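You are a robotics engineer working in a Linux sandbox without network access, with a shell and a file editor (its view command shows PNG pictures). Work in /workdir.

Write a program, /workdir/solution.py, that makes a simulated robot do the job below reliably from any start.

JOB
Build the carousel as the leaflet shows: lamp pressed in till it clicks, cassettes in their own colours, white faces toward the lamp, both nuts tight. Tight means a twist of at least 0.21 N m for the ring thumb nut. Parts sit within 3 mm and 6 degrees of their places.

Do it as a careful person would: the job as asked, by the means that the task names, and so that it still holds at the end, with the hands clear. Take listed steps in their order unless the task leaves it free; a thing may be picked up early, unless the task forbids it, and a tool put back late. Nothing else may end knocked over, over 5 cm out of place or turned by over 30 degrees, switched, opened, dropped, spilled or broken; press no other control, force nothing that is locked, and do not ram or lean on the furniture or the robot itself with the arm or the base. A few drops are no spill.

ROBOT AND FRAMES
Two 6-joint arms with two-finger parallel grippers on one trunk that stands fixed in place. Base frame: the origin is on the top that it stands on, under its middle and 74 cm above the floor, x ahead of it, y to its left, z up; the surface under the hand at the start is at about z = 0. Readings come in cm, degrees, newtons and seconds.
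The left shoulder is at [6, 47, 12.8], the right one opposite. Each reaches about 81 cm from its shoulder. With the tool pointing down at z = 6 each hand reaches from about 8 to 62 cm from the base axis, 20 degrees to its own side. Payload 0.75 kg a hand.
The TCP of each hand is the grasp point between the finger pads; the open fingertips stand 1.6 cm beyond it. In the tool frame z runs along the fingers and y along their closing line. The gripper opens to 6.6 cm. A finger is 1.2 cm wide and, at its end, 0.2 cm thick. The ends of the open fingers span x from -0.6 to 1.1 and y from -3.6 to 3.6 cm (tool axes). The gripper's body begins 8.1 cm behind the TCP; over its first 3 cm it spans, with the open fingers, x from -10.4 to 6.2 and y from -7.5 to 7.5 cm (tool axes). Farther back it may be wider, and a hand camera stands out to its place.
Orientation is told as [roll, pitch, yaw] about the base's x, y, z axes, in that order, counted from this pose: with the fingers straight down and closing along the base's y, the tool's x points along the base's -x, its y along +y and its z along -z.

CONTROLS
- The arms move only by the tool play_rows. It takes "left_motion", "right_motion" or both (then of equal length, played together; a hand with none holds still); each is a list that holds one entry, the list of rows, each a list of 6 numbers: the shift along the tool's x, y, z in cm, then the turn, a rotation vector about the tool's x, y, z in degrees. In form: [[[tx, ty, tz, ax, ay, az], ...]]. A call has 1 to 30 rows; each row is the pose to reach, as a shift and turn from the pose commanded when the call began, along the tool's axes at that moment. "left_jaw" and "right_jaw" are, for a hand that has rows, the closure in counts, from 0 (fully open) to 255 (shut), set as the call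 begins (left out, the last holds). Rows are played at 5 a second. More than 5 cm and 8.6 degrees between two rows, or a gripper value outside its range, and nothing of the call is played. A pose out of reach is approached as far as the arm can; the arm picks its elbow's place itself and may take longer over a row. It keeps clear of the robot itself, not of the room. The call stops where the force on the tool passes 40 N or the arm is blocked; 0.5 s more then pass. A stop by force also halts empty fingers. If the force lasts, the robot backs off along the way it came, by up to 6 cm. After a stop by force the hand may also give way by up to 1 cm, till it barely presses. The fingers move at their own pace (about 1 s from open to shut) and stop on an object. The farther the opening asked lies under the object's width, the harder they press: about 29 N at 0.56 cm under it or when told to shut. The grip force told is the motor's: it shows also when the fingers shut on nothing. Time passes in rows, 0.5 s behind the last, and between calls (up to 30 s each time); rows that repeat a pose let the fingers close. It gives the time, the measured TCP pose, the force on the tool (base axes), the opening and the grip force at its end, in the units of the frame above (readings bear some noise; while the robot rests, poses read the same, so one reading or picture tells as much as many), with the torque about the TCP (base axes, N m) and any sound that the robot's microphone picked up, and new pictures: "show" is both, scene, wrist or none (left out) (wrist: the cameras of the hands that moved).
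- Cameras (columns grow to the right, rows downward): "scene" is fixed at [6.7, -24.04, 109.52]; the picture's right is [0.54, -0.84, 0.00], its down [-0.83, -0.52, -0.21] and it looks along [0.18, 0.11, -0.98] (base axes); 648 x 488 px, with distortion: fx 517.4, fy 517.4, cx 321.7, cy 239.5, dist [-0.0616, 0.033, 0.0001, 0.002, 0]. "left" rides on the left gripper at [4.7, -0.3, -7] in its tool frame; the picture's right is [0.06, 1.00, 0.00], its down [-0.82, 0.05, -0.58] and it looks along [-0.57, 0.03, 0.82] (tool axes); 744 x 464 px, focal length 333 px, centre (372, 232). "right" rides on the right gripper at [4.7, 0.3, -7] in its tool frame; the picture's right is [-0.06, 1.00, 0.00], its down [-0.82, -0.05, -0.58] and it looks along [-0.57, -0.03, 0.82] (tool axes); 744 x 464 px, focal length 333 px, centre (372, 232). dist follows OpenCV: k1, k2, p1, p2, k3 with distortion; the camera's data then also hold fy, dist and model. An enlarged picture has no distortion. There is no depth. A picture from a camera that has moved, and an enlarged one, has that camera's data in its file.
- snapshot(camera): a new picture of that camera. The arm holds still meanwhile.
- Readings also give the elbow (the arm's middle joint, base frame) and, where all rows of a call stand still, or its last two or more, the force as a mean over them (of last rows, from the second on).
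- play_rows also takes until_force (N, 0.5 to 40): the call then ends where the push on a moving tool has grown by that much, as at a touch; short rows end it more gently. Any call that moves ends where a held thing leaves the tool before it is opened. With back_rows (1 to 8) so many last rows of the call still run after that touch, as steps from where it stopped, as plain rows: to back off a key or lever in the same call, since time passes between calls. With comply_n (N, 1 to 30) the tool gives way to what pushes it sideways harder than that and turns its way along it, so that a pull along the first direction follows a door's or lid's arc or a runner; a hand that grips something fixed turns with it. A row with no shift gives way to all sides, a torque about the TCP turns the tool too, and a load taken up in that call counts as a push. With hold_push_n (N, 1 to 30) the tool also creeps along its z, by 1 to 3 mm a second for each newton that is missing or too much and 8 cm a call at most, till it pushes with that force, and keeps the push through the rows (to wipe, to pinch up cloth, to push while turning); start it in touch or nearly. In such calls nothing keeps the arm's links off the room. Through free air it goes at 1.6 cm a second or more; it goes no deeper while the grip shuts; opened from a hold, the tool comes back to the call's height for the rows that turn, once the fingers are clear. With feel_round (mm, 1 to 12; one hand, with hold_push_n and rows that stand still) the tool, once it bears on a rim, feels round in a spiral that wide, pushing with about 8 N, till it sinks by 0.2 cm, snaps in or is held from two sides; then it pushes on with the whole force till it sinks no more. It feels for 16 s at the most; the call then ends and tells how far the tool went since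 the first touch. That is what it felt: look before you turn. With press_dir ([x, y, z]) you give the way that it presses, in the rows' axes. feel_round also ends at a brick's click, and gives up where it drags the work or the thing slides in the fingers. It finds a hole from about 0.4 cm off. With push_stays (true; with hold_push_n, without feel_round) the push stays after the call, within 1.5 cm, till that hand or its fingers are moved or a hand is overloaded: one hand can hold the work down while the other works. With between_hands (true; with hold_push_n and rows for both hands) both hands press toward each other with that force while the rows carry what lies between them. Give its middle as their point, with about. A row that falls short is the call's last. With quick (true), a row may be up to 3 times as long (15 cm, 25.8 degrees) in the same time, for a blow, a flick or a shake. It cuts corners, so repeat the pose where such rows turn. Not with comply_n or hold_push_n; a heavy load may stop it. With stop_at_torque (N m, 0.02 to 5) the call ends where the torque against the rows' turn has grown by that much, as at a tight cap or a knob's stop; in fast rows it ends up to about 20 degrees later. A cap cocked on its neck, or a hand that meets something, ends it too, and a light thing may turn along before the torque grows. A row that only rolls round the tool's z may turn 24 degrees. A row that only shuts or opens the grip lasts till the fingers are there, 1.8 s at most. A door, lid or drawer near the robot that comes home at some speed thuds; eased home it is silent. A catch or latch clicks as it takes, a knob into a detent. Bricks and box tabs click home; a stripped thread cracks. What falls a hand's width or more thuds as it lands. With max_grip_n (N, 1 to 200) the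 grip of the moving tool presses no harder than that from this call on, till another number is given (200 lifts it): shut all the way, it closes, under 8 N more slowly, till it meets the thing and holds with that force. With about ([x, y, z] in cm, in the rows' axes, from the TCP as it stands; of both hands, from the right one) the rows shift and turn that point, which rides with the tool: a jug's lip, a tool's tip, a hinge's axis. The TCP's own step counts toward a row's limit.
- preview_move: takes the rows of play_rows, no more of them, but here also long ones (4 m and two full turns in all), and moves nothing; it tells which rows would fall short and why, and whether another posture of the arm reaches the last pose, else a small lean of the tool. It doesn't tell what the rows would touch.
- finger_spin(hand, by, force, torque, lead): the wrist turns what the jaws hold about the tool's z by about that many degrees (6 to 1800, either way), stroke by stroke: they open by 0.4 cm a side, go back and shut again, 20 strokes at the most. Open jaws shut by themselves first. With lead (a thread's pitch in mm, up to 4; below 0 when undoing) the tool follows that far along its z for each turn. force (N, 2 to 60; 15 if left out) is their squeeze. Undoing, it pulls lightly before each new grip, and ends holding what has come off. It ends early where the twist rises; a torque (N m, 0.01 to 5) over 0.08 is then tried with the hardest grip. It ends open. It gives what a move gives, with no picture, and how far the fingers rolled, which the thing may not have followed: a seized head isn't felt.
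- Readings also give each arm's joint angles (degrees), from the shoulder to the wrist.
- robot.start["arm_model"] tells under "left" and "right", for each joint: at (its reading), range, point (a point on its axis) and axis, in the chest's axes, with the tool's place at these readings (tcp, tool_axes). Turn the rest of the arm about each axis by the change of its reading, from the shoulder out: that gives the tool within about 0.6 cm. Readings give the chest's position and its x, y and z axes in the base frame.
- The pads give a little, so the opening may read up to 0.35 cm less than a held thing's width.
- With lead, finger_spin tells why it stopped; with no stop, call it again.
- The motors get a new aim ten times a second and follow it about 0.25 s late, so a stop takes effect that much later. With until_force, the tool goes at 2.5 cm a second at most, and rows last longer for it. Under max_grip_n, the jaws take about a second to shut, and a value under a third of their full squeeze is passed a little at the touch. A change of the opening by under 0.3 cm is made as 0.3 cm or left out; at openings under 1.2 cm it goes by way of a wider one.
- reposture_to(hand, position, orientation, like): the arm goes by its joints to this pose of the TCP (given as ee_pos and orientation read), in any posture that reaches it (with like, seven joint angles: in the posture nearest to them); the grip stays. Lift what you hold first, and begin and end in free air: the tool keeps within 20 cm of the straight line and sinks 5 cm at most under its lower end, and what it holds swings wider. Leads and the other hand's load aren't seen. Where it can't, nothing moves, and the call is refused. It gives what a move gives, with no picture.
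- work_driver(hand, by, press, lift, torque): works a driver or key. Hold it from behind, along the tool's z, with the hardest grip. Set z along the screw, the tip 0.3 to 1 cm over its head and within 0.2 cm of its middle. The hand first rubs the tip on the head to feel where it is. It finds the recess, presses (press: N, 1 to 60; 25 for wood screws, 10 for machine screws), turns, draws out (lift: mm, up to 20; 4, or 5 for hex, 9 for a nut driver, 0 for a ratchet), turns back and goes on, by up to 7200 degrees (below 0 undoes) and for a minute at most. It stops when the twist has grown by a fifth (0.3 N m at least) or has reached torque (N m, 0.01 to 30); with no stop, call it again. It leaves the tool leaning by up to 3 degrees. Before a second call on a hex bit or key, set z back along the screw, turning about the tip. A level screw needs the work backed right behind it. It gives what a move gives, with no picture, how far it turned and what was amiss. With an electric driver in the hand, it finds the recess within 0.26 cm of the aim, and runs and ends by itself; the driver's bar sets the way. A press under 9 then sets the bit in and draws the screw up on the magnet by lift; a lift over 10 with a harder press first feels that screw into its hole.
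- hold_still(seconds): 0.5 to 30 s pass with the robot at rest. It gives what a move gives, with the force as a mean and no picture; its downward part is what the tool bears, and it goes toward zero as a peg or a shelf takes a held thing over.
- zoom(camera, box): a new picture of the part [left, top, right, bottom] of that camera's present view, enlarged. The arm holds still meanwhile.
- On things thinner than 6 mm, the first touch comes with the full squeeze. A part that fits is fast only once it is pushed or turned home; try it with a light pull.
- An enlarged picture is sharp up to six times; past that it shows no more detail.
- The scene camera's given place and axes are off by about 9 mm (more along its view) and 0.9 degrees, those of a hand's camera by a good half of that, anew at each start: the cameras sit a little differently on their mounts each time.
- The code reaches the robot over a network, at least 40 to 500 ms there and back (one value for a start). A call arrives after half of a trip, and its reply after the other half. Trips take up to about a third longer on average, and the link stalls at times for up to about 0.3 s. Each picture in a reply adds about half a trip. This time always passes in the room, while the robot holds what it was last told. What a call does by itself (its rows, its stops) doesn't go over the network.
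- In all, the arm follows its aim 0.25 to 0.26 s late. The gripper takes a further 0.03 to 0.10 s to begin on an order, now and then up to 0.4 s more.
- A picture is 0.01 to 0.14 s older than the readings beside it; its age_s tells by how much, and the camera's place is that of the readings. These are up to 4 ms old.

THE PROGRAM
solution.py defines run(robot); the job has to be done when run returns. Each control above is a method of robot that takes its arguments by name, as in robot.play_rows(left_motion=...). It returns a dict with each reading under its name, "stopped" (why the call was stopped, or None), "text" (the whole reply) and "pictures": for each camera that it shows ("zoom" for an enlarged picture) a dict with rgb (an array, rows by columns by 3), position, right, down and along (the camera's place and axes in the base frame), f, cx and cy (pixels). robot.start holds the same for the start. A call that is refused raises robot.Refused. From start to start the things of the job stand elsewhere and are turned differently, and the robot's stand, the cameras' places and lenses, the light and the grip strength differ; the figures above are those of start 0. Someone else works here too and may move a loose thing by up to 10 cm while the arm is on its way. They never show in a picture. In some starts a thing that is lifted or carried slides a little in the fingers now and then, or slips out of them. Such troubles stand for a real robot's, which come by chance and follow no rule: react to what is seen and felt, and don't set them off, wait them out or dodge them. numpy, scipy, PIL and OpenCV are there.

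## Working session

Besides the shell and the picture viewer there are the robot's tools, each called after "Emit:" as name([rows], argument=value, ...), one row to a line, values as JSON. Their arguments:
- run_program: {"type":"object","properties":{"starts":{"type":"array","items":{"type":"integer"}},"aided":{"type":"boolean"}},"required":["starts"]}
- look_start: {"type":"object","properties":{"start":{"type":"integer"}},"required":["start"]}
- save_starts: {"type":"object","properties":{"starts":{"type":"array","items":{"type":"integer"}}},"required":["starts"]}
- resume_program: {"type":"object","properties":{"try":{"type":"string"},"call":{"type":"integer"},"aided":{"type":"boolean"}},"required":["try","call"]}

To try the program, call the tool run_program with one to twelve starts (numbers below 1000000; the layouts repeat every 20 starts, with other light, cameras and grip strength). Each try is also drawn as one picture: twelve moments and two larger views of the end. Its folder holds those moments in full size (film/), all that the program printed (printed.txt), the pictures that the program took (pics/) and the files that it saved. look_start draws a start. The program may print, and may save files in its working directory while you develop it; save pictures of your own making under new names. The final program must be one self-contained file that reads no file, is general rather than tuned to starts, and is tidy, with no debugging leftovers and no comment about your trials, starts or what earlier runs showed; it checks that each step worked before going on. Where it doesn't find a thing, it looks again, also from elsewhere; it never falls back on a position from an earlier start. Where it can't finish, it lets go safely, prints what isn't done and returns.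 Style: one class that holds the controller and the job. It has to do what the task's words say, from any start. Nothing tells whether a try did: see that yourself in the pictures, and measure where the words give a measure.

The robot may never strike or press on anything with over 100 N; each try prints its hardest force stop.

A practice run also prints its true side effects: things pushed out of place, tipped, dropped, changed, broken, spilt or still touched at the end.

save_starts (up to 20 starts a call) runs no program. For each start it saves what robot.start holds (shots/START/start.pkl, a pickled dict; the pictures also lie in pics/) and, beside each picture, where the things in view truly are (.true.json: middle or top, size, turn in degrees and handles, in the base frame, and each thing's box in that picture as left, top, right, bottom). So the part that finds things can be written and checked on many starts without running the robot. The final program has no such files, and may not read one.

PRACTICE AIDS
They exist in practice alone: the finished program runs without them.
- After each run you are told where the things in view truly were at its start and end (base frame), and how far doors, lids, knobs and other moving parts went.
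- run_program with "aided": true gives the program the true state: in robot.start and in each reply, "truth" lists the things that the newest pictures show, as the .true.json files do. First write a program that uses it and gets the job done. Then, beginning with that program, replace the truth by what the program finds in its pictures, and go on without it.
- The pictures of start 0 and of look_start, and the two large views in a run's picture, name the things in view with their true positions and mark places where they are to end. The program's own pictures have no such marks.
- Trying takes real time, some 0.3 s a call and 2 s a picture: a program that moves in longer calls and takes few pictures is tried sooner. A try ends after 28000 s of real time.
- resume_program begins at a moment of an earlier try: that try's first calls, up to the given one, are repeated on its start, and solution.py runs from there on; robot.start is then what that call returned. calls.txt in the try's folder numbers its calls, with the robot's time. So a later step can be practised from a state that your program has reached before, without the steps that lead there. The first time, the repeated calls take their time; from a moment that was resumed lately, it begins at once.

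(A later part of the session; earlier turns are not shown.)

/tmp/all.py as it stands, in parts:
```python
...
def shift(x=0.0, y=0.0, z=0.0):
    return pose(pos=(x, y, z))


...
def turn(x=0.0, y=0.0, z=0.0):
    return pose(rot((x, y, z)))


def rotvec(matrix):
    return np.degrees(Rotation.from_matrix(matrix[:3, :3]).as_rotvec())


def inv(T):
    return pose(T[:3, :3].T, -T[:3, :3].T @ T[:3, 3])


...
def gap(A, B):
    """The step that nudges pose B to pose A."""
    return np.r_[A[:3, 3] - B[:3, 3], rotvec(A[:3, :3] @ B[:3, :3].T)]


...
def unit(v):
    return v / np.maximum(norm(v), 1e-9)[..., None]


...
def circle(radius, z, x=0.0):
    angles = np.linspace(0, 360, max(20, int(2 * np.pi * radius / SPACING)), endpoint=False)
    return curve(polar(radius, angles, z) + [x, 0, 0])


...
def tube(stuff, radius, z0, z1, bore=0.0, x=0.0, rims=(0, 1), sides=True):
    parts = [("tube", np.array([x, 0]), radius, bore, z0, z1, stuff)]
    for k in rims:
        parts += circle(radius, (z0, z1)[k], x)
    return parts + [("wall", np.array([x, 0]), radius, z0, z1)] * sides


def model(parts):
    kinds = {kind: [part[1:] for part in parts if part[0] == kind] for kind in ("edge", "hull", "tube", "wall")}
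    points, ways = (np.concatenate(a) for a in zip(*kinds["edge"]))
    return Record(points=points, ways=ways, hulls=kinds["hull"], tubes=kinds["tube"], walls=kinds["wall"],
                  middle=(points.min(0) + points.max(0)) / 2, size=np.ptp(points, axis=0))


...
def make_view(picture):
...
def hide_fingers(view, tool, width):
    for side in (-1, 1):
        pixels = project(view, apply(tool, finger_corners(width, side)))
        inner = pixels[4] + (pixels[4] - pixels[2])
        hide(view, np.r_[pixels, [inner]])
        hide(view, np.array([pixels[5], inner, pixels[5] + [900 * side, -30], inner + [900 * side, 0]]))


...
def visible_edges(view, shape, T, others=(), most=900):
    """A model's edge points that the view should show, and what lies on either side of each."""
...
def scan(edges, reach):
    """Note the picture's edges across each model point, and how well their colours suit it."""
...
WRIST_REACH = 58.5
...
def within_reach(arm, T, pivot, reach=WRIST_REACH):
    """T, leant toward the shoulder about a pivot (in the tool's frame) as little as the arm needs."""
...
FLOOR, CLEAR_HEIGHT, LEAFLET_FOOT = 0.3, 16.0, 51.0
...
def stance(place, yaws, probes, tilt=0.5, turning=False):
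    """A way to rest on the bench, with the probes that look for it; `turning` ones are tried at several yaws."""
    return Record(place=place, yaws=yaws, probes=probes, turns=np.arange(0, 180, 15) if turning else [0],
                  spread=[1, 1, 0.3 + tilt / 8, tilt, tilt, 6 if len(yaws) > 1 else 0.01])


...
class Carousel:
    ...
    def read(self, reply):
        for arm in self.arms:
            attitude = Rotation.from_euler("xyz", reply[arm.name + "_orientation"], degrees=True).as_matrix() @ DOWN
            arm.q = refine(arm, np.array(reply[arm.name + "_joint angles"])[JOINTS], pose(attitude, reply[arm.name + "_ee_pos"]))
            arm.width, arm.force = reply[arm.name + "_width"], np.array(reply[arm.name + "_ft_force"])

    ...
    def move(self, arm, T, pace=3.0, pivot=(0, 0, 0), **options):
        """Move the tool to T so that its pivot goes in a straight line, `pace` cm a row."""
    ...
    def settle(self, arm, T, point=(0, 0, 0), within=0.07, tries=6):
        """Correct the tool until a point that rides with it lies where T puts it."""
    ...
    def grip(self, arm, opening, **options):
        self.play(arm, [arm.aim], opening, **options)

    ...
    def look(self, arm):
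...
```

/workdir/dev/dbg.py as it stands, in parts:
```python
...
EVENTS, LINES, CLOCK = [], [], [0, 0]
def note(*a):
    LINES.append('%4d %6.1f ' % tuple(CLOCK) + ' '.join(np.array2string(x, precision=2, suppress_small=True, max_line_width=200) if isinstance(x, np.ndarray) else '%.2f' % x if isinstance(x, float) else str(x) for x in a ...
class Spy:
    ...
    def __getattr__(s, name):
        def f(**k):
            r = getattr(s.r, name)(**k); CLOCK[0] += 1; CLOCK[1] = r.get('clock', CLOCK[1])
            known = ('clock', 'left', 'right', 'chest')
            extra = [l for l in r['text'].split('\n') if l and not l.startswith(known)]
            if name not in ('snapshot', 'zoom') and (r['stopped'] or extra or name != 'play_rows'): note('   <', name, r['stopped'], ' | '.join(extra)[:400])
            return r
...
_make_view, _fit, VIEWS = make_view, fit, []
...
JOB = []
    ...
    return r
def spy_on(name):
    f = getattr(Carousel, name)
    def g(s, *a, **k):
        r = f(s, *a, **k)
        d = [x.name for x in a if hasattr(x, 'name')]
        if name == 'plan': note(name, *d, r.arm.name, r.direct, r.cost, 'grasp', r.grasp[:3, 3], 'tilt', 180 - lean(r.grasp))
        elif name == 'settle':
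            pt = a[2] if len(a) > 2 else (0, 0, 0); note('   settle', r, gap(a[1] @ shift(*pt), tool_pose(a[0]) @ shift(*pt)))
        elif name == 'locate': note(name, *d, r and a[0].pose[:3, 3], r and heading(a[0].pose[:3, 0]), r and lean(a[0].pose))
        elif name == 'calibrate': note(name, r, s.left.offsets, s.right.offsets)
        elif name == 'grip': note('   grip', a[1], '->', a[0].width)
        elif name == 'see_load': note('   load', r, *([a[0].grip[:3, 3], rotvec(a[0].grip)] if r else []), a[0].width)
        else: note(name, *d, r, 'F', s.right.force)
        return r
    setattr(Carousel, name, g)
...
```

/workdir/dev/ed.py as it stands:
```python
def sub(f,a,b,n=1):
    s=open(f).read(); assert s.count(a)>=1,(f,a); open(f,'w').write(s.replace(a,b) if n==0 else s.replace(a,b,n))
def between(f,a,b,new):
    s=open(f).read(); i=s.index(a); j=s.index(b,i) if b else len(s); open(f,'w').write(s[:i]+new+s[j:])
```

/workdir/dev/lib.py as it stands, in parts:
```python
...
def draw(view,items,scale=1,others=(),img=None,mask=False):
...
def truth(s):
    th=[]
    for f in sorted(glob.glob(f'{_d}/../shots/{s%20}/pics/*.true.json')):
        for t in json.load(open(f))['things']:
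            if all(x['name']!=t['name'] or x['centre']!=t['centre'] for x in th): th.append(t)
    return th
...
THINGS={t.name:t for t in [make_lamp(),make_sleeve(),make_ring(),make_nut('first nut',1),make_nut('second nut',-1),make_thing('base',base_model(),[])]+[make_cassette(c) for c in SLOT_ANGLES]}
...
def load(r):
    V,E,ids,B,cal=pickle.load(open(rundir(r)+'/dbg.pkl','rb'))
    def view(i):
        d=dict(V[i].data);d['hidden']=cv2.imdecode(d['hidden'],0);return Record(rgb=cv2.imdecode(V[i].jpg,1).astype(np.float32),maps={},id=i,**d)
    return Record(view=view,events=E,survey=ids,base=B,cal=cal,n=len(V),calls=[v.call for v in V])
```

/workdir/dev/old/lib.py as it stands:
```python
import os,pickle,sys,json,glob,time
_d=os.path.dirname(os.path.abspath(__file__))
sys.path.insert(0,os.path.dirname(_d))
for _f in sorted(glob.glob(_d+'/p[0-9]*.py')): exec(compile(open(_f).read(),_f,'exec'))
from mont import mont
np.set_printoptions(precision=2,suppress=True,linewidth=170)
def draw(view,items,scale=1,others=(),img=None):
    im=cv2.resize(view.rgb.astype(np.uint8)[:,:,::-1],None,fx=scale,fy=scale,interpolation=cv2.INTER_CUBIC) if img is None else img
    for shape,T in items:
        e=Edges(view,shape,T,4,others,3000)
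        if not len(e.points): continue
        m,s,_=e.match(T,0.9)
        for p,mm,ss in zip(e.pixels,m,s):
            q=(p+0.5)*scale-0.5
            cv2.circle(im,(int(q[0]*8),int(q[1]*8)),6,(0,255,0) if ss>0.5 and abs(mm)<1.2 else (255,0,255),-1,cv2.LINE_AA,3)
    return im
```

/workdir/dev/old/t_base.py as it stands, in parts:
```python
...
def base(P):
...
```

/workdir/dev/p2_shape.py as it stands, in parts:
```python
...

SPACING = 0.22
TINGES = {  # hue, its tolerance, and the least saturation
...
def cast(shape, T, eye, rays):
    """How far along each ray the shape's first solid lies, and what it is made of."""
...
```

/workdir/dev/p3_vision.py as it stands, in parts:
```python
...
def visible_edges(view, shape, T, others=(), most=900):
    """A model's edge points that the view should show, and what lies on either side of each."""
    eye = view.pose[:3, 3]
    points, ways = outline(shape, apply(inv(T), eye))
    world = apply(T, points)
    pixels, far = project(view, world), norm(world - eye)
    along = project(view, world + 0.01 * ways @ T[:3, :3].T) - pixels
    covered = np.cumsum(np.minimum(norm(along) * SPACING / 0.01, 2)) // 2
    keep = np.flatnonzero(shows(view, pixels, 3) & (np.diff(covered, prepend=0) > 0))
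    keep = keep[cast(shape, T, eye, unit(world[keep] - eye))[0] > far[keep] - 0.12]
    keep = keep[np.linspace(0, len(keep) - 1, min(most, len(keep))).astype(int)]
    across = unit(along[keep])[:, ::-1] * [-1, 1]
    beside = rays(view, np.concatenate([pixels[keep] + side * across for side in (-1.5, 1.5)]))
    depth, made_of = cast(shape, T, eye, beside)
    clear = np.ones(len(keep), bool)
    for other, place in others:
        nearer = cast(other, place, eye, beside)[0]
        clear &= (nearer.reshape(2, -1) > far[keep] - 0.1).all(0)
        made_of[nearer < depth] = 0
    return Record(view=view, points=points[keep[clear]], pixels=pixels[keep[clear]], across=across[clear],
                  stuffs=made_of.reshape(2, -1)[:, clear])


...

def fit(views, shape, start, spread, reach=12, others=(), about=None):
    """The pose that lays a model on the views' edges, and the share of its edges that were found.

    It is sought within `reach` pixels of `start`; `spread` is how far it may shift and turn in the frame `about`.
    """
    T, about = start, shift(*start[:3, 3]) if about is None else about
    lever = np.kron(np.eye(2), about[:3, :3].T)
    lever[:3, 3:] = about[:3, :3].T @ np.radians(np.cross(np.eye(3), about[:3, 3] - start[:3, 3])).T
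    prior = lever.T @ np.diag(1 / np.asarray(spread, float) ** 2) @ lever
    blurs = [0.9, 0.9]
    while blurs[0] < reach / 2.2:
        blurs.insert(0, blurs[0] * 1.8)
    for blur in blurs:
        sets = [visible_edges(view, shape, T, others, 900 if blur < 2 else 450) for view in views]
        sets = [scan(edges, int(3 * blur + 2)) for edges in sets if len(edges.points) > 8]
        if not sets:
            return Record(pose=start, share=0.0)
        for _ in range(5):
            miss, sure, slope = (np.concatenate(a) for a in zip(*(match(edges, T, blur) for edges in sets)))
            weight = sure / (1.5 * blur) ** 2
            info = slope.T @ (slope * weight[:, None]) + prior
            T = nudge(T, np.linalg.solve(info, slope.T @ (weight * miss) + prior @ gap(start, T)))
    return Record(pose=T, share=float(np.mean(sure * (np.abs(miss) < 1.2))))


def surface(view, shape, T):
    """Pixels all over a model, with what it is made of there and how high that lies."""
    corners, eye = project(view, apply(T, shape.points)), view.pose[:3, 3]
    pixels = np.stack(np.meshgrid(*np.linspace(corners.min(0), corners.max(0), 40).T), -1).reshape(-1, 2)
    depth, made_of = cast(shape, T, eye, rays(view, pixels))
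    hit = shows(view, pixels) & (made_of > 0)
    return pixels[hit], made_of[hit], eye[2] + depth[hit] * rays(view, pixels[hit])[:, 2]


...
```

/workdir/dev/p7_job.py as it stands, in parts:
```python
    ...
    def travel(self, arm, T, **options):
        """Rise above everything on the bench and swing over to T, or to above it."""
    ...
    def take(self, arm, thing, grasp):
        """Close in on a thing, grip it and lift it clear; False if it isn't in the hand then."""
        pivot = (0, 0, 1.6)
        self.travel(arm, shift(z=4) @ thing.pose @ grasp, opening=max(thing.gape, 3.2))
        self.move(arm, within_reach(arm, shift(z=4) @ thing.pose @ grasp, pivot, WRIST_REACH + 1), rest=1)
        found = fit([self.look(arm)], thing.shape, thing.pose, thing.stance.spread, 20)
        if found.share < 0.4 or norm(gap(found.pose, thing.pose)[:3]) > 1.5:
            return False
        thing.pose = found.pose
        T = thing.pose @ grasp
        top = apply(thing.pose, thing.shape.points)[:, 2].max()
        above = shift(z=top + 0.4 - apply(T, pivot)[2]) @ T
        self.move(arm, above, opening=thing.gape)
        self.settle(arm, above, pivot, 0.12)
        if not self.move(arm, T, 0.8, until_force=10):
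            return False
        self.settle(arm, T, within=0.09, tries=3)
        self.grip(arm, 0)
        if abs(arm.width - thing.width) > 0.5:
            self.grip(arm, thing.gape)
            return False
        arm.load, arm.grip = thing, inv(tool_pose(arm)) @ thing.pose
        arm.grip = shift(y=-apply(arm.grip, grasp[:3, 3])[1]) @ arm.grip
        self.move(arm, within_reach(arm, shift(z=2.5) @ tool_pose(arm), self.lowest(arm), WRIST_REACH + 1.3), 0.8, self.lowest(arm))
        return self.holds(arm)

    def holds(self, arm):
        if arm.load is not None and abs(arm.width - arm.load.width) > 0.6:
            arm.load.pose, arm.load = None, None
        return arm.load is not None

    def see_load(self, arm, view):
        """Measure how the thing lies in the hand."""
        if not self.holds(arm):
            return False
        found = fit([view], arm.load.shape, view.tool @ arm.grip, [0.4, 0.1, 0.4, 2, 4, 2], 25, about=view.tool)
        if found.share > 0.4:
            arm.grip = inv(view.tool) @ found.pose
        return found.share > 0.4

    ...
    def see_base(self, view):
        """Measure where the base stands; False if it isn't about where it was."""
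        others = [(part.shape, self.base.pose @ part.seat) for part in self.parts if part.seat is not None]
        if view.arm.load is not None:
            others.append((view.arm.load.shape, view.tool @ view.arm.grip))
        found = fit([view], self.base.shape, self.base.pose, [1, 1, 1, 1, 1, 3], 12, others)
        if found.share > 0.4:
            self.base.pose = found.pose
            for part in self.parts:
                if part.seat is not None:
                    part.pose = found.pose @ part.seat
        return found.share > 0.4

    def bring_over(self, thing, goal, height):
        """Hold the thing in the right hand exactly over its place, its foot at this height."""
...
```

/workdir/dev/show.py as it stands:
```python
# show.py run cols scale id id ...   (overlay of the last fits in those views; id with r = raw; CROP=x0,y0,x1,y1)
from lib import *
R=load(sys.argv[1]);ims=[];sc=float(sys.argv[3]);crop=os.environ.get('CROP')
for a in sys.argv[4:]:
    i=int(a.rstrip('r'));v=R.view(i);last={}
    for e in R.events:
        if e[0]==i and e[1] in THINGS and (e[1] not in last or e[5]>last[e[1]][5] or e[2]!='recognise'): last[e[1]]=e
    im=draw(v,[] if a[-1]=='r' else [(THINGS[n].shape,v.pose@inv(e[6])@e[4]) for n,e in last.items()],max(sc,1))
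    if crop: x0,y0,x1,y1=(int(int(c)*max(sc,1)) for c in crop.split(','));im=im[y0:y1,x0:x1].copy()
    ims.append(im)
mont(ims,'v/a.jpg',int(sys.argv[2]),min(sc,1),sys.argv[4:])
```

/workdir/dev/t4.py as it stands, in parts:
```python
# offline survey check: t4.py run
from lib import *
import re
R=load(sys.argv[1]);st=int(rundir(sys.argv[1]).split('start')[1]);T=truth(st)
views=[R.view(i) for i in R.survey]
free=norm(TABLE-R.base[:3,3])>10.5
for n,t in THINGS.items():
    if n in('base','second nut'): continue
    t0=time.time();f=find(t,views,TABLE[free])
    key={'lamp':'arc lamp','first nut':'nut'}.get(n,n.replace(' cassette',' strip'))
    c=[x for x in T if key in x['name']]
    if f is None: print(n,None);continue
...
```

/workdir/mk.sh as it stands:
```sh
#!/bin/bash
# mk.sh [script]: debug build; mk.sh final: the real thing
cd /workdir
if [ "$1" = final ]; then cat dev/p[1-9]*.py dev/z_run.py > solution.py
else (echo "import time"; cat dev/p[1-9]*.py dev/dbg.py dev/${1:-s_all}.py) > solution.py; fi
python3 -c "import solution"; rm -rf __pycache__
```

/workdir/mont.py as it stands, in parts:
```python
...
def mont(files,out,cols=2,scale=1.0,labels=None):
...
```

View /workdir/v/a.jpg

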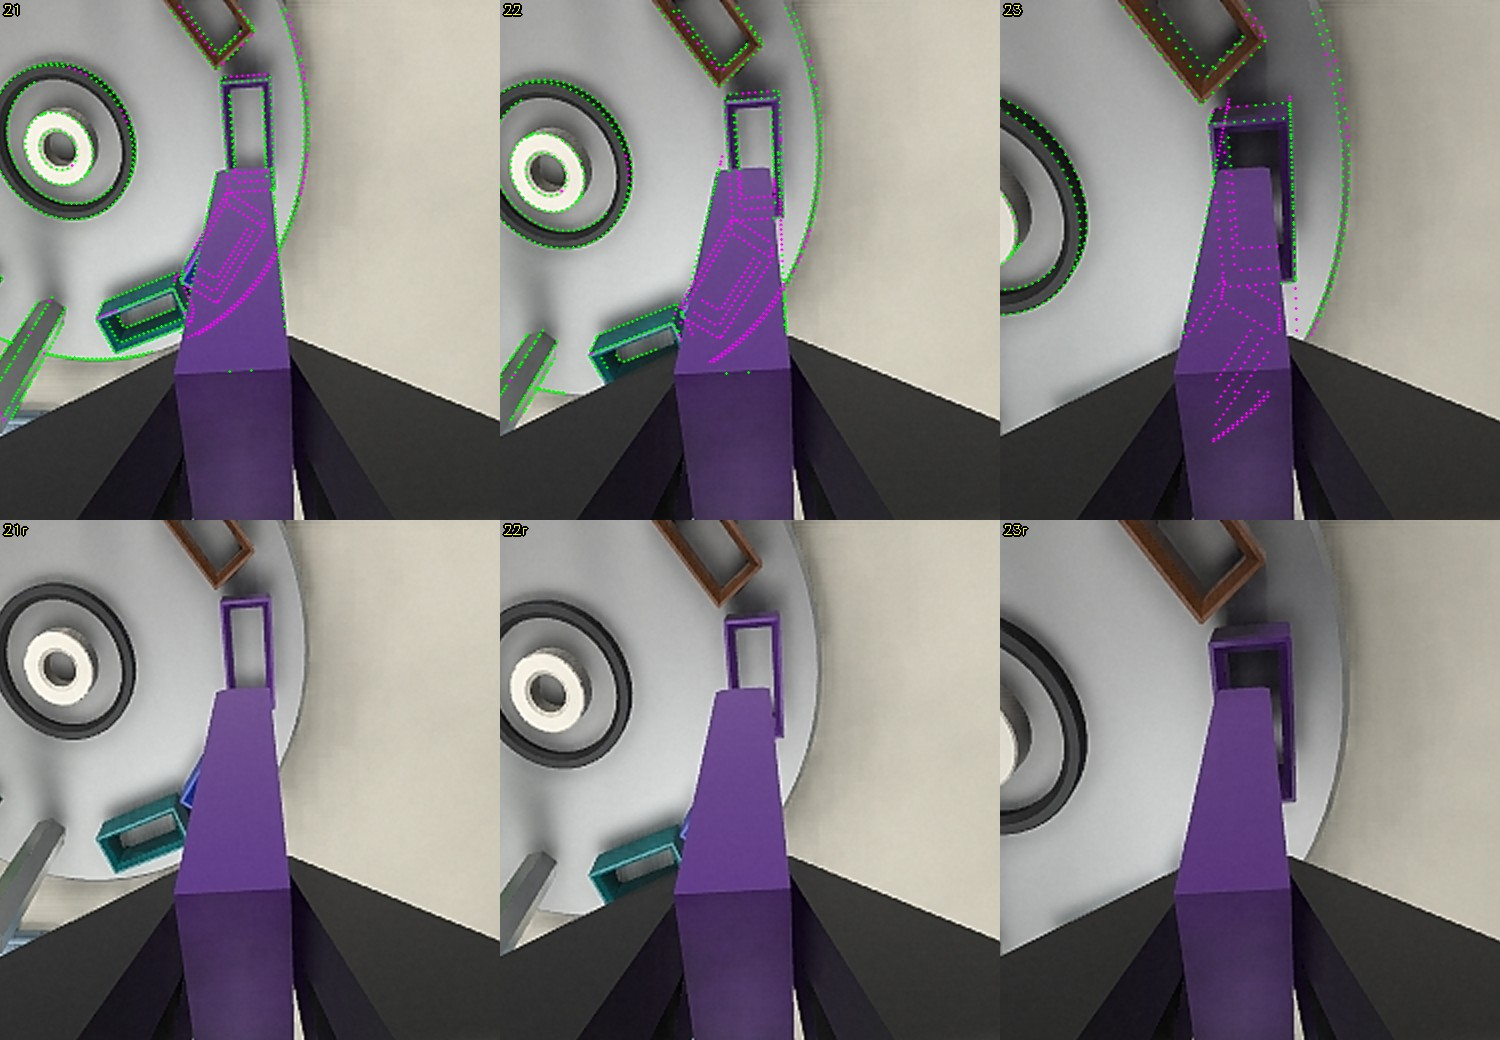

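```bash
cd /workdir/dev && python3 - <<'E'
from ed import *
sub('p2_shape.py','SPACING = 0.22','SPACING = 0.1')
sub('p3_vision.py','''    keep = keep[cast(shape, T, eye, unit(world[keep] - eye))[0] > far[keep] - 0.12]
    keep = keep[np.linspace(0, len(keep) - 1, min(most, len(keep))).astype(int)]
''','''    keep = keep[np.linspace(0, len(keep) - 1, min(2 * most, len(keep))).astype(int)]
    keep = keep[cast(shape, T, eye, unit(world[keep] - eye))[0] > far[keep] - 0.12]
''')
sub('p3_vision.py','def surface(','''def refit(view, shape, start, spread, reach, others=(), about=None):
    """Fit a model that has most likely stayed put: it is sought farther off only if that fits clearly better."""
    best = None
    for pixels in (3, 7, 14, 28, 50):
        if pixels <= reach and (best is None or best.share < 0.8):
            found = fit([view], shape, start, spread, pixels, others, about)
            best = found if best is None or found.share > best.share + 0.04 else best
    return best


def surface(''')
sub('p7_job.py','fit([self.look(arm)], thing.shape, thing.pose, thing.stance.spread, 20)','refit(self.look(arm), thing.shape, thing.pose, thing.stance.spread, 28)')
sub('p7_job.py','fit([view], arm.load.shape, view.tool @ arm.grip, [0.4, 0.1, 0.4, 2, 4, 2], 25, about=view.tool)','refit(view, arm.load.shape, view.tool @ arm.grip, [0.4, 0.1, 0.4, 2, 4, 2], 50, about=view.tool)')
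sub('p7_job.py','fit([view], self.base.shape, self.base.pose, [1, 1, 1, 1, 1, 3], 12, others)','refit(view, self.base.shape, self.base.pose, [1, 1, 1, 1, 1, 3], 14, others)')
s=open('dbg.py').read()
a=s.index('def fit(');b=s.index('def spy_on')
s=s[:a]+'''def _event(view, shape, start, r, who, show):
    name = next((t.name for t in JOB[0].parts + [JOB[0].base] if t.shape is shape), 'fingers')
    EVENTS.append((view.id, name, who, start, r.pose, r.share, view.pose))
    if show: note('   fit', who, 'v%d' % view.id, name, r.share, gap(r.pose, start))
def fit(views, shape, start, *a, **k):
    r = _fit(views, shape, start, *a, **k)
    who = _inspect.stack(0)[1].function
    if who != 'refit': _event(views[0], shape, start, r, who, who not in ('recognise', 'find_fingers', 'sight_base', 'find_base') or _inspect.stack(0)[2].function == 'inspect')
    return r
_refit = refit
def refit(view, shape, start, *a, **k):
    r = _refit(view, shape, start, *a, **k); _event(view, shape, start, r, _inspect.stack(0)[1].function, True); return r
'''+s[b:]
s=s.replace("note('   <', name, r['stopped'], ' | '.join(extra)[:400])","note('   <', name, ' | '.join(extra).replace('the commanded pose now lies on the row\\'s line, as far along as the tool got', '').replace('the force on the tool changed by as much as was asked', 'FORCE')[:500])")
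open('dbg.py','w').write(s)
E
python3 t4.py 12; python3 -c "
from lib import *
R=load(12);t=THINGS['purple cassette']
e=[e for e in R.events if e[0]==21 and e[2]=='see_load'][0];G=inv(R.view(21).tool)@e[3]
for i in range(21,36):
  v=R.view(i);t0=time.time();f=refit(v,t.shape,v.tool@G,[0.4,0.1,0.4,2,4,2],50,about=v.tool);G=inv(v.tool)@f.pose;print(i,'%.2f'%f.share,G[:3,3],rotvec(G@turn(y=180)),'%.2f'%(time.time()-t0))
"; cd ..; ./mk.sh s_test
```

```text
lamp             0.73 [0.36 0.24 0.36] 90 0.6s
filter sleeve    0.73 [ 0.3   0.11 -0.22] -157 0.4s
top ring         0.80 [-0.55 -0.31  0.  ] -1 1.1s
first nut        0.46 [0.35 0.22 0.23] 1 0.5s
brown cassette   0.81 [0.3  0.02 0.  ] 177 1.0s
purple cassette  0.80 [-0.26 -0.34 -0.23] 0 0.5s
blue cassette    0.84 [ 0.09  0.19 -0.24] -4 0.5s
teal cassette    0.59 [-0.28 -0.46 -0.12] -0 0.5s
green cassette   0.80 [-0.32 -0.38 -0.06] 0 0.5s
yellow cassette  0.83 [ 0.2  -0.16  0.08] -1 0.6s
orange cassette  0.64 [-0.49 -0.42  0.06] -1 0.6s
red cassette     0.78 [ 0.24 -0.02 -0.04] -1 0.5s
21 0.87 [0.06 0.13 9.22] [-0.72  0.46 -0.25] 0.03
22 0.84 [0.05 0.13 9.22] [-0.72  0.44 -0.24] 0.03
23 0.87 [0.   0.1  9.24] [-0.47  0.24  0.01] 0.03
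24 0.86 [0.22 0.06 9.22] [-0.21  1.69  0.22] 0.03
25 0.88 [0.22 0.08 9.22] [-0.34  1.64 -0.03] 0.03
26 0.78 [0.62 0.25 9.09] [-1.32  3.54 -0.07] 0.11
27 0.83 [0.35 0.16 9.2 ] [-0.92  2.46  0.13] 0.03
28 0.83 [0.3  0.16 9.21] [-0.91  2.19 -0.02] 0.03
29 0.73 [0.79 0.39 9.04] [-2.26  4.45 -0.26] 0.11
30 0.86 [0.36 0.13 9.21] [-0.72  2.7   0.27] 0.03
31 0.86 [0.36 0.15 9.2 ] [-0.88  2.66 -0.03] 0.03
32 0.79 [0.38 0.14 9.2 ] [-0.78  2.78  0.16] 0.11
33 0.87 [0.38 0.11 9.2 ] [-0.55  2.88  0.22] 0.03
34 0.85 [0.45 0.15 9.18] [-0.84  3.19 -0.17] 0.03
35 0.86 [0.39 0.12 9.21] [-0.6   2.94  0.13] 0.03
```

```bash
cd /workdir/dev && python3 - <<'E'
from ed import *
between('p7_job.py','    def bring_over','    def lower','''    def bring_over(self, thing, goal, height):
        """Hold the thing in the right hand exactly over its place, its foot at this height."""
        arm = self.right

        def target(z):
            T = self.base.pose @ shift(z=z - goal[2, 3]) @ goal @ inv(arm.grip)
            return within_reach(arm, T, arm.grip[:3, 3], WRIST_REACH + 1)

        T = target(CLEAR_HEIGHT)
        self.travel(arm, T @ shift(y=3 * np.sign(T[:3, 1] @ (arm.shoulder - T[:3, 3]))), rest=1)
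        view = self.look(arm)
        if not self.see_load(arm, view) or not self.see_base(view):
            return False
        self.move(arm, target(max(height + 0.8, 13)), 2.0, arm.grip[:3, 3])
        self.move(arm, target(height + 0.8), 2.0, arm.grip[:3, 3], rest=1)
        view = self.look(arm)
        if not self.holds(arm) or not self.see_base(view) or fit([view], thing.shape, view.tool @ arm.grip, [0.05] * 6, 0).share < 0.4:
            return False
        self.move(arm, target(height), 2.0, arm.grip[:3, 3])
        self.settle(arm, target(height), arm.grip[:3, 3])
        return True

''')
E
cd ..; ./mk.sh s_test
```

```text
(no output)
```

Emit:
run_program(starts=[0])

```text
start 0: the program ran to its end; ended at 218 s after 136 calls; force stops 0; side effects: lf lamp is still touched; picture: runs/013_start0/film.png
truly, at the start (base frame, cm): carousel base middle [28.3, -21.0, 7.2], turned 76.0 degrees; red strip cassette middle [30.0, 11.0, 5.5], turned 65.0 degrees; orange strip cassette middle [44.8, -51.0, 5.5], turned -90.0 degrees; yellow strip cassette middle [37.0, 10.0, 5.5], turned -54.0 degrees; green strip cassette middle [44.8, -39.0, 5.5], turned -90.0 degrees; teal strip cassette middle [48.3, -42.0, 5.5], turned 88.0 degrees; blue strip cassette middle [24.8, 16.3, 5.5], turned 7.0 degrees; purple strip cassette middle [44.8, -45.0, 5.5], turned -90.0 degrees; brown strip cassette middle [30.3, 15.8, 5.5], turned 98.0 degrees; filter sleeve middle [37.6, 0.5, 6.1], turned 157.0 degrees; carousel top ring middle [30.5, -54.4, 2.4], turned 143.0 degrees; arc lamp middle [43.5, 0.0, 5.7], turned -90.0 degrees; ring thumb nut middle [45.3, 13.8, 1.4], turned 65.0 degrees; ring thumb nut middle [22.2, 9.2, 1.4], turned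 16.0 degrees; lamp tray middle [35.0, 6.0, 1.1], turned -90.0 degrees; teal test t-shirt middle [50.0, 35.6, 2.8], its own corners (two of the hem, then the upper outer ends) [[56.3, 33.8, 0.2], [53.4, 42.5, 0.2], [50.4, 45.2, 0.1], [54.4, 27.4, 0.1]], the middle of its top edge [40.0, 37.7, 0.2], 20% lying open
truly, at the end (base frame, cm): carousel base middle [28.3, -21.0, 7.2], turned 76.0 degrees; red strip cassette middle [30.0, 11.0, 5.5], turned 65.0 degrees; orange strip cassette middle [44.8, -51.0, 5.5], turned -90.0 degrees; yellow strip cassette middle [37.0, 10.0, 5.5], turned -54.0 degrees; green strip cassette middle [44.8, -39.0, 5.5], turned -90.0 degrees; teal strip cassette middle [48.3, -42.0, 5.5], turned 88.0 degrees; blue strip cassette middle [24.8, 16.3, 5.5], turned 7.0 degrees; purple strip cassette middle [20.7, -21.5, 7.0], turned 94.0 degrees; brown strip cassette middle [22.4, -25.9, 7.0], turned 130.0 degrees; filter sleeve middle [37.6, 0.5, 6.1], turned 157.0 degrees; carousel top ring middle [30.5, -54.4, 2.4], turned 143.0 degrees; arc lamp middle [21.6, -8.8, 21.3], turned -44.0 degrees; ring thumb nut middle [45.3, 13.8, 1.4], turned 65.0 degrees; ring thumb nut middle [22.2, 9.2, 1.4], turned 16.0 degrees; lamp tray middle [35.0, 6.0, 1.1], turned -90.0 degrees; teal test t-shirt middle [50.0, 35.6, 2.8], its own corners (two of the hem, then the upper outer ends) [[56.3, 33.8, 0.2], [53.4, 42.5, 0.2], [50.4, 45.2, 0.1], [54.4, 27.4, 0.1]], the middle of its top edge [40.0, 37.7, 0.2], 20% lying open
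```

```bash
cd /workdir && grep -v -e calibrate -e locate runs/013_start0/log.txt | cut -c1-150 | tail -n +5 | head -90
```

```text
  46   77.5 plan purple cassette right True 1.10 grasp [0.6 0.  9.2] tilt 0.00
  49   91.1    fit recognise v19 purple cassette 0.45 [-0.16  0.02  0.16 -0.17 -0.1  -0.2 ]
  49   91.1    fit recognise v19 purple cassette 0.59 [-0.07  0.04  0.06  0.13  0.29 -0.02]
  49   91.1 inspect right purple cassette True F [-5.9  1.  -2. ]
  49   91.1 plan purple cassette right True 0.51 grasp [0.  0.  9.2] tilt 0.00
  52   94.3    fit take v20 purple cassette 0.76 [ 0.03  0.08  0.08  0.09 -0.04 -0.54]
  53   95.6    settle True [ 0.02 -0.04  0.02 -0.16 -0.11 -0.15]
  57  100.6    settle False [-0.03 -0.03 -0.01 -0.19  0.3   0.11]
  58  101.6    grip 0 -> 1.09
  59  103.0 take right purple cassette True F [-1.2  0.7 -6.6]
  63  112.5    fit see_load v21 purple cassette 0.86 [-0.07  0.1  -0.11  0.08  0.21  0.01]
  63  112.5    load True [-0.16  0.02  9.31] [  0.19 179.71   0.14] 1.09
  63  112.5    fit see_base v21 base 0.79 [ 0.02  0.07  0.01  0.01  0.03 -0.09]
  66  115.7    fit see_base v22 base 0.79 [-0.02 -0.    0.03  0.21  0.27  0.1 ]
  66  115.7    fit bring_over v22 purple cassette 0.80 [-0.   -0.    0.   -0.    0.01 -0.01]
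  67  117.1    settle True [-0.04  0.01 -0.04  0.11  0.1  -0.1 ]
  67  117.1 bring_over purple cassette True F [-0.8  1.5  4.6]
  68  119.9    < play_rows stopped in row 9 (right hand): FORCE; 
  68  119.9 lower purple cassette -0.06 F [-0.5 -0.1  2.9]
  69  120.9    grip 2.20 -> 2.18
  70  122.2 insert purple cassette None F [-0.9 -0.2 -6. ]
  70  122.2 plan brown cassette left False 4.17 grasp [0.  0.  9.2] tilt 0.00
  72  126.2    fit recognise v23 brown cassette 0.49 [-0.03  0.1   0.18  0.03 -0.01 -7.97]
  72  126.2 inspect left brown cassette True F [ 0.2  0.6 -4.1]
  72  126.2 plan brown cassette left False 4.15 grasp [0.  0.  9.2] tilt 0.00
  75  128.9    fit take v24 brown cassette 0.66 [-0.05  0.08  0.07  0.15  0.1  -0.03]
  76  130.2    settle True [-0.08  0.   -0.02 -0.06  0.24 -0.31]
  79  134.2    settle True [-0.02 -0.01 -0.04  0.01  0.09  0.11]
  80  135.2    grip 0 -> 1.09
  81  136.6 take left brown cassette True F [ 1.6  1.9 -2.9]
  81  136.6 free_spot [12.2 -0.2  0. ] F [ 1.6  1.9 -2.9]
  87  146.2    fit see_load v25 brown cassette 0.87 [ 0.01 -0.08 -0.14 -0.11 -0.03  0.23]
  87  146.2    load True [ 0.03 -0.03  9.43] [-179.82    0.06    0.21] 1.09
  88  147.7    settle True [ 0.04 -0.01 -0.09  0.02 -0.07 -0.08]
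  89  150.1    < play_rows stopped in row 9 (left hand): FORCE; 
  90  151.1    grip 2.20 -> 2.18
  91  152.4 set_down left None F [-0.5  0.9  0. ]
  91  152.4 plan brown cassette right True 0.13 grasp [0.  0.  9.2] tilt 0.00
  95  161.6    fit recognise v26 brown cassette 0.70 [ 0.08 -0.06 -0.17  0.32  0.18  0.11]
  95  161.6 inspect right brown cassette True F [  1.9 -13.4  -5.7]
  95  161.6 plan brown cassette right True 0.13 grasp [0.  0.  9.2] tilt 0.00
  98  164.3    fit take v27 brown cassette 0.87 [-0.   -0.01  0.01 -0.01  0.05  0.07]
  99  165.6    settle True [-0.06 -0.06  0.02 -0.18  0.12  0.11]
 100  167.3    settle True [ 0.03  0.06  0.01 -0.16  0.03 -0.04]
 101  168.5    grip 0 -> 1.09
 102  170.0 take right brown cassette True F [ 0.  -1.4 -6.6]
 105  174.2    fit see_load v28 brown cassette 0.89 [ 0.04 -0.07 -0.    0.06 -0.2  -0.14]
 105  174.2    load True [ 0.02 -0.02  9.13] [   0.15 -179.84   -0.57] 1.09
 105  174.2    fit see_base v28 base 0.77 [ 0.02 -0.04 -0.01 -0.18 -0.24 -0.01]
 108  177.6    fit see_base v29 base 0.80 [-0.04  0.06  0.02  0.13  0.07 -0.  ]
 108  177.6    fit bring_over v29 brown cassette 0.82 [ 0.   -0.01  0.   -0.01  0.   -0.01]
 113  183.1    settle True [-0.01  0.06 -0.03  0.12  0.02 -0.09]
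 113  183.1 bring_over brown cassette True F [ 0.7  0.7 -4. ]
 114  186.4    < play_rows stopped in row 9 (right hand): FORCE; 
 114  186.4 lower brown cassette -0.03 F [-0.3 -0.3  1.7]
 115  187.5    grip 2.20 -> 2.18
 116  188.7 insert brown cassette None F [ 0.6  0.1 -4.9]
 116  188.7 plan lamp right True 2.65 grasp [0.  0.  9.6] tilt 20.00
 119  193.2    fit recognise v30 lamp 0.75 [-0.55 -0.13  0.16 -0.41  1.08  0.  ]
 119  193.2 inspect right lamp True F [ -8.3 -14.5  -8.2]
 119  193.2 plan lamp right True 2.72 grasp [0.  0.  9.6] tilt 20.00
 122  195.8    fit take v31 lamp 0.68 [ 0.04  0.09 -0.13  0.31  0.13  0.  ]
 123  197.2    settle True [-0.07 -0.09 -0.04 -0.17  0.09 -0.05]
 127  201.9    settle False [-0.02 -0.15 -0.08 -0.14  0.18  0.12]
 128  203.1    grip 0 -> 1.76
 129  204.6 take right lamp True F [ -9.1 -14.8  -4.4]
 132  208.4    fit see_load v32 lamp 0.63 [ 0.25  0.36 -0.15  1.43 -1.28 -0.03]
 132  208.4    load True [ 3.   -0.02  9.32] [  20.9  -160.33   -3.85] 1.74
 136  217.4 real 159.63
```

```bash
cd /workdir && rm -f v/a.jpg && python3 dev/show.py 13 2 1 31 32 33r 34r
```

```text
(no output)
```

View /workdir/v/a.jpg

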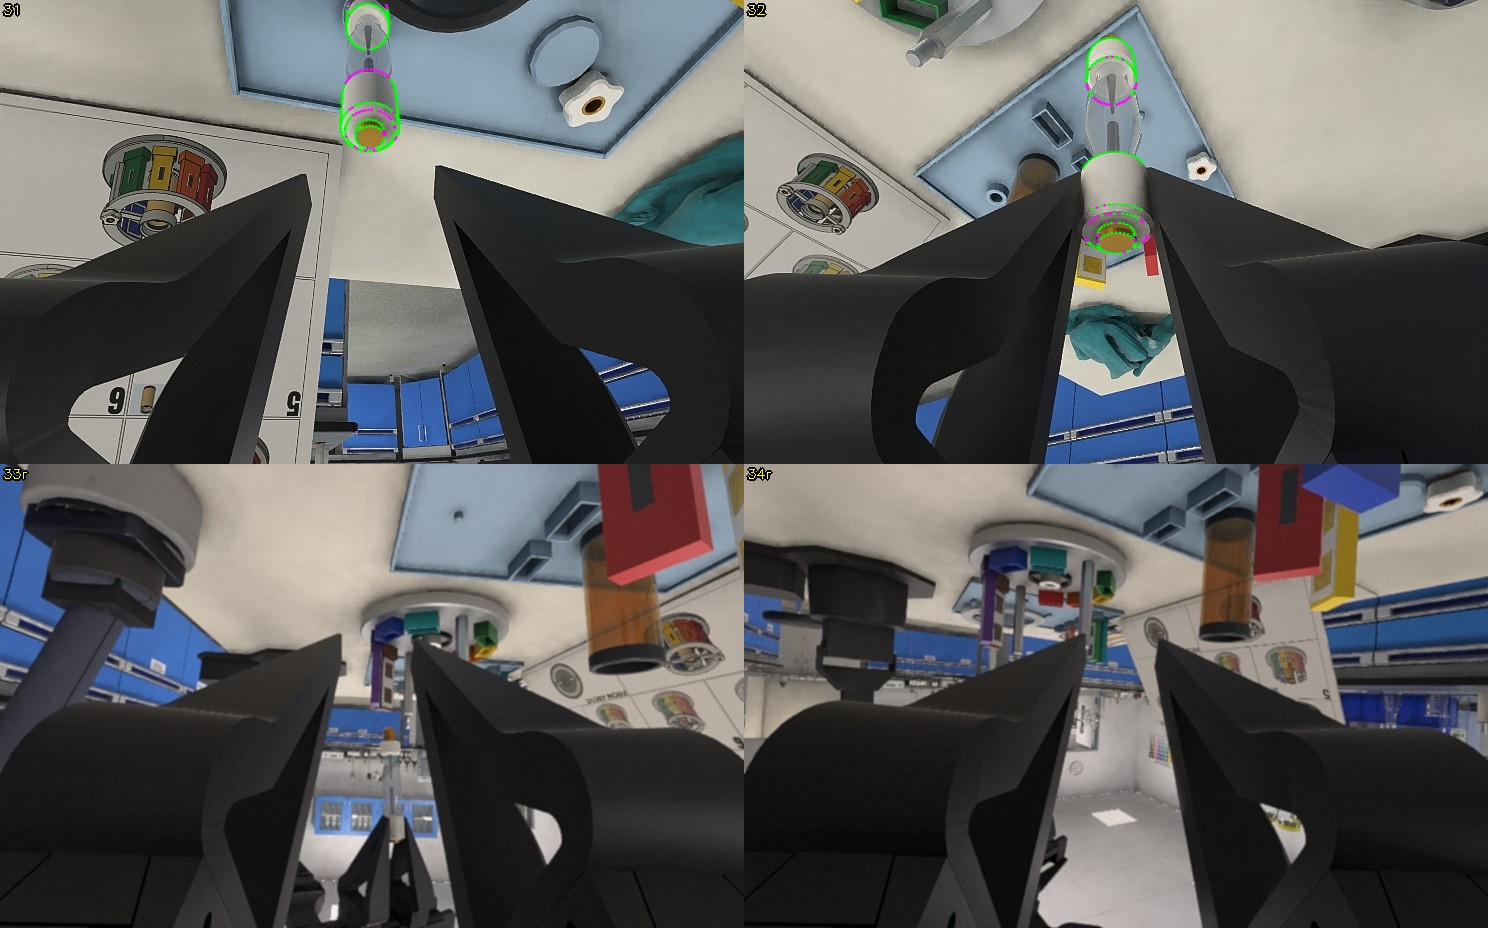

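```bash
cd /workdir && tail -8 runs/013_start0/calls.txt | cut -c1-100; cat > solution.py <<'E'
import pickle
def run(robot):
    out=[robot.zoom(camera='left',box=[300,245,490,395])['pictures']['zoom'], robot.zoom(camera='right',box=[200,20,560,260])['pictures']['zoom'], robot.zoom(camera='left',box=[360,252,422,300])['pictures']['zoom']]
    pickle.dump(out,open('z.pkl','wb'))
E
```

```text
129 204.6 s play_rows
130 206.4 s play_rows
131 208.4 s play_rows
132 208.5 s snapshot
133 213.0 s play_rows
134 213.1 s snapshot
135 217.4 s play_rows
136 217.6 s snapshot
```

Emit:
resume_program(try="runs/013_start0", call=134)

```text
start 0: the program ran to its end; ended at 214 s after 3 calls; force stops 0; side effects: lf lamp is still touched; picture: runs/014_start0/film.png
truly, at the start (base frame, cm): carousel base middle [28.3, -21.0, 7.2], turned 76.0 degrees; red strip cassette middle [30.0, 11.0, 5.5], turned 65.0 degrees; orange strip cassette middle [44.8, -51.0, 5.5], turned -90.0 degrees; yellow strip cassette middle [37.0, 10.0, 5.5], turned -54.0 degrees; green strip cassette middle [44.8, -39.0, 5.5], turned -90.0 degrees; teal strip cassette middle [48.3, -42.0, 5.5], turned 88.0 degrees; blue strip cassette middle [24.8, 16.3, 5.5], turned 7.0 degrees; purple strip cassette middle [44.8, -45.0, 5.5], turned -90.0 degrees; brown strip cassette middle [30.3, 15.8, 5.5], turned 98.0 degrees; filter sleeve middle [37.6, 0.5, 6.1], turned 157.0 degrees; carousel top ring middle [30.5, -54.4, 2.4], turned 143.0 degrees; arc lamp middle [43.5, 0.0, 5.7], turned -90.0 degrees; ring thumb nut middle [45.3, 13.8, 1.4], turned 65.0 degrees; ring thumb nut middle [22.2, 9.2, 1.4], turned 16.0 degrees; lamp tray middle [35.0, 6.0, 1.1], turned -90.0 degrees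; teal test t-shirt middle [50.0, 35.6, 2.8], its own corners (two of the hem, then the upper outer ends) [[56.3, 33.8, 0.2], [53.4, 42.5, 0.2], [50.4, 45.2, 0.1], [54.4, 27.4, 0.1]], the middle of its top edge [40.0, 37.7, 0.2], 20% lying open
truly, at the end (base frame, cm): carousel base middle [28.3, -21.0, 7.2], turned 76.0 degrees; red strip cassette middle [30.0, 11.0, 5.5], turned 65.0 degrees; orange strip cassette middle [44.8, -51.0, 5.5], turned -90.0 degrees; yellow strip cassette middle [37.0, 10.0, 5.5], turned -54.0 degrees; green strip cassette middle [44.8, -39.0, 5.5], turned -90.0 degrees; teal strip cassette middle [48.3, -42.0, 5.5], turned 88.0 degrees; blue strip cassette middle [24.8, 16.3, 5.5], turned 7.0 degrees; purple strip cassette middle [20.7, -21.5, 7.0], turned 94.0 degrees; brown strip cassette middle [22.4, -25.9, 7.0], turned 130.0 degrees; filter sleeve middle [37.6, 0.5, 6.1], turned 157.0 degrees; carousel top ring middle [30.5, -54.4, 2.4], turned 143.0 degrees; arc lamp middle [21.6, -8.7, 21.2], turned -45.0 degrees; ring thumb nut middle [45.3, 13.8, 1.4], turned 65.0 degrees; ring thumb nut middle [22.2, 9.2, 1.4], turned 16.0 degrees; lamp tray middle [35.0, 6.0, 1.1], turned -90.0 degrees; teal test t-shirt middle [50.0, 35.6, 2.8], its own corners (two of the hem, then the upper outer ends) [[56.3, 33.8, 0.2], [53.4, 42.5, 0.2], [50.4, 45.2, 0.1], [54.4, 27.4, 0.1]], the middle of its top edge [40.0, 37.7, 0.2], 20% lying open
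```

```bash
cd /workdir && rm -f v/a.jpg; ls runs; python3 -c "
import pickle,glob;from mont import mont
Z=pickle.load(open(sorted(glob.glob('runs/*/z.pkl'))[-1],'rb'));print([(z['rgb'].shape,z['f']) for z in Z]);mont([z['rgb'][:,:,::-1].copy() for z in Z],'v/a.jpg',3,0.8)"
```

```text
002_start0
003_start0
004_start12
005_start11
006_start4
007_start7
008_start7
009_start11
010_start0
011_start0
012_start0
013_start0
014_start0
[((464, 744, 3), 1031.5), ((464, 744, 3), 644.7), ((464, 744, 3), 3223.3)]
```

View /workdir/v/a.jpg

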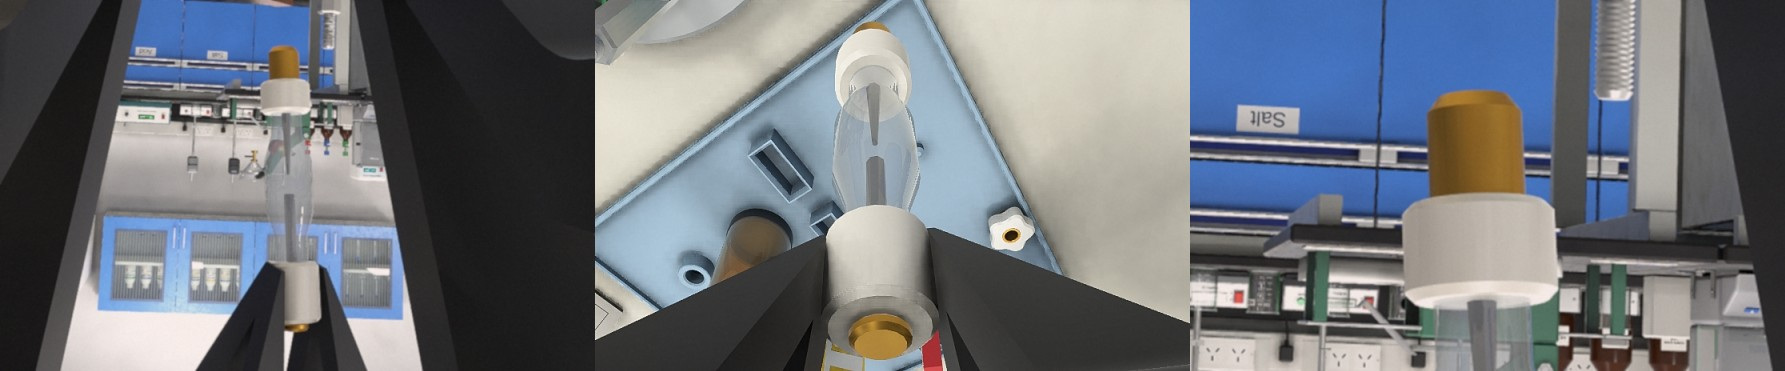

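```bash
cd /workdir/dev && cat > t5.py <<'E'
from lib import *
print([t for t in truth(0) if t['name']=='arc lamp'][0])
R=load(13);Z=pickle.load(open('../runs/014_start0/z.pkl','rb'))
V=[make_view(z) for z in Z];L=R.view(33);Rr=R.view(32)
V[0].pose=V[2].pose=L.pose;V[1].pose=Rr.pose
hide_fingers(V[1],Rr.tool,1.75)
T0=[e for e in R.events if e[0]==32][0][4]
def M(p):
    rp,zp,r1,z1,r2,z2,z3,rb,c=p
    return model(tube("brass",rp,0.2,zp,rims=(0,))+circle(rp-0.2,0)+tube("white",r1,zp+0.05,z1)+circle(r1-c,z1+c)+tube("white",r2,z2,z3-c)+tube("white",r2-c,z3-c,z3,rims=(1,),sides=False)+tube("brass",rb,z3,10.1)+circle(rb-.08,10.2))
p=np.array([.57,1.25,.93,2.45,.93,7.65,9.9,.45,.15])
T=[T0,T0]
T[0]=fit([V[0]],M(p),T0,[1,1,1,3,3,.01],40).pose;T[0]=fit([V[0],V[2]],M(p),T[0],[1,1,1,3,3,.01],20).pose
T[1]=fit([V[1]],M(p),T0,[.3,.3,.3,3,3,.01],20).pose
def score(p,T,blur):
    m=M(p);s=0;out=[]
    for vs,t in (([V[0],V[2]],T[0]),([V[1]],T[1])):
        t=fit(vs,m,t,[1,1,1,3,3,.01],3).pose;out.append(t)
        for v in vs:
            e=scan(visible_edges(v,m,t),10);s+=np.minimum((e.strength*np.exp(-.5*(e.offsets/blur)**2)).max(1),1).mean()
    return s,out
for step,blur in ((.06,4),(.03,2.5),(.015,1.5)):
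    best,T=score(p,T,blur)
    for it in range(3):
        for k in range(9):
            for d in (1,-1):
                q=p.copy();q[k]+=d*step*(1 if k in(0,2,4,7,8) else 2);s,t=score(q,T,blur)
                if s>best: best,p,T=s,q,t;break
    print(best,p,gap(T[0],T0),gap(T[1],T0))
mont([draw(V[0],[(M(p),T[0])])[:,250:500],draw(V[1],[(M(p),T[1])])[:,250:500],draw(V[2],[(M(p),T[0])])[:,250:500]],'../v/a.jpg',3,1.5)
E
rm -f ../v/a.jpg; python3 t5.py
```

```text
{'name': 'arc lamp', 'centre': [43.5, 0.0, 5.7], 'size': [1.9, 1.9, 10.2], 'yaw': -90.0, 'tilt': 0, 'foot_top_z': [0.6, 10.8], 'box': [25, 129, 128, 208]}
2.126635052292969 [0.57 1.25 0.93 2.45 0.81 7.77 9.9  0.45 0.09] [-0.43  0.38  0.27  4.42  1.5   0.37] [-0.09 -0.12  0.23  0.07 -0.13 -0.  ]
1.9498694367527134 [0.6  1.25 0.93 2.51 0.87 7.89 9.9  0.51 0.03] [-0.36 -0.05  0.26  2.15  0.81  0.38] [-0.08 -0.11  0.11 -0.01  0.05 -0.  ]
1.7752318784544805 [0.58 1.31 0.95 2.54 0.84 7.86 9.9  0.51 0.  ] [-0.37 -0.06  0.25  1.13  0.85  0.37] [-0.12 -0.17  0.12 -0.35  0.29 -0.  ]
```

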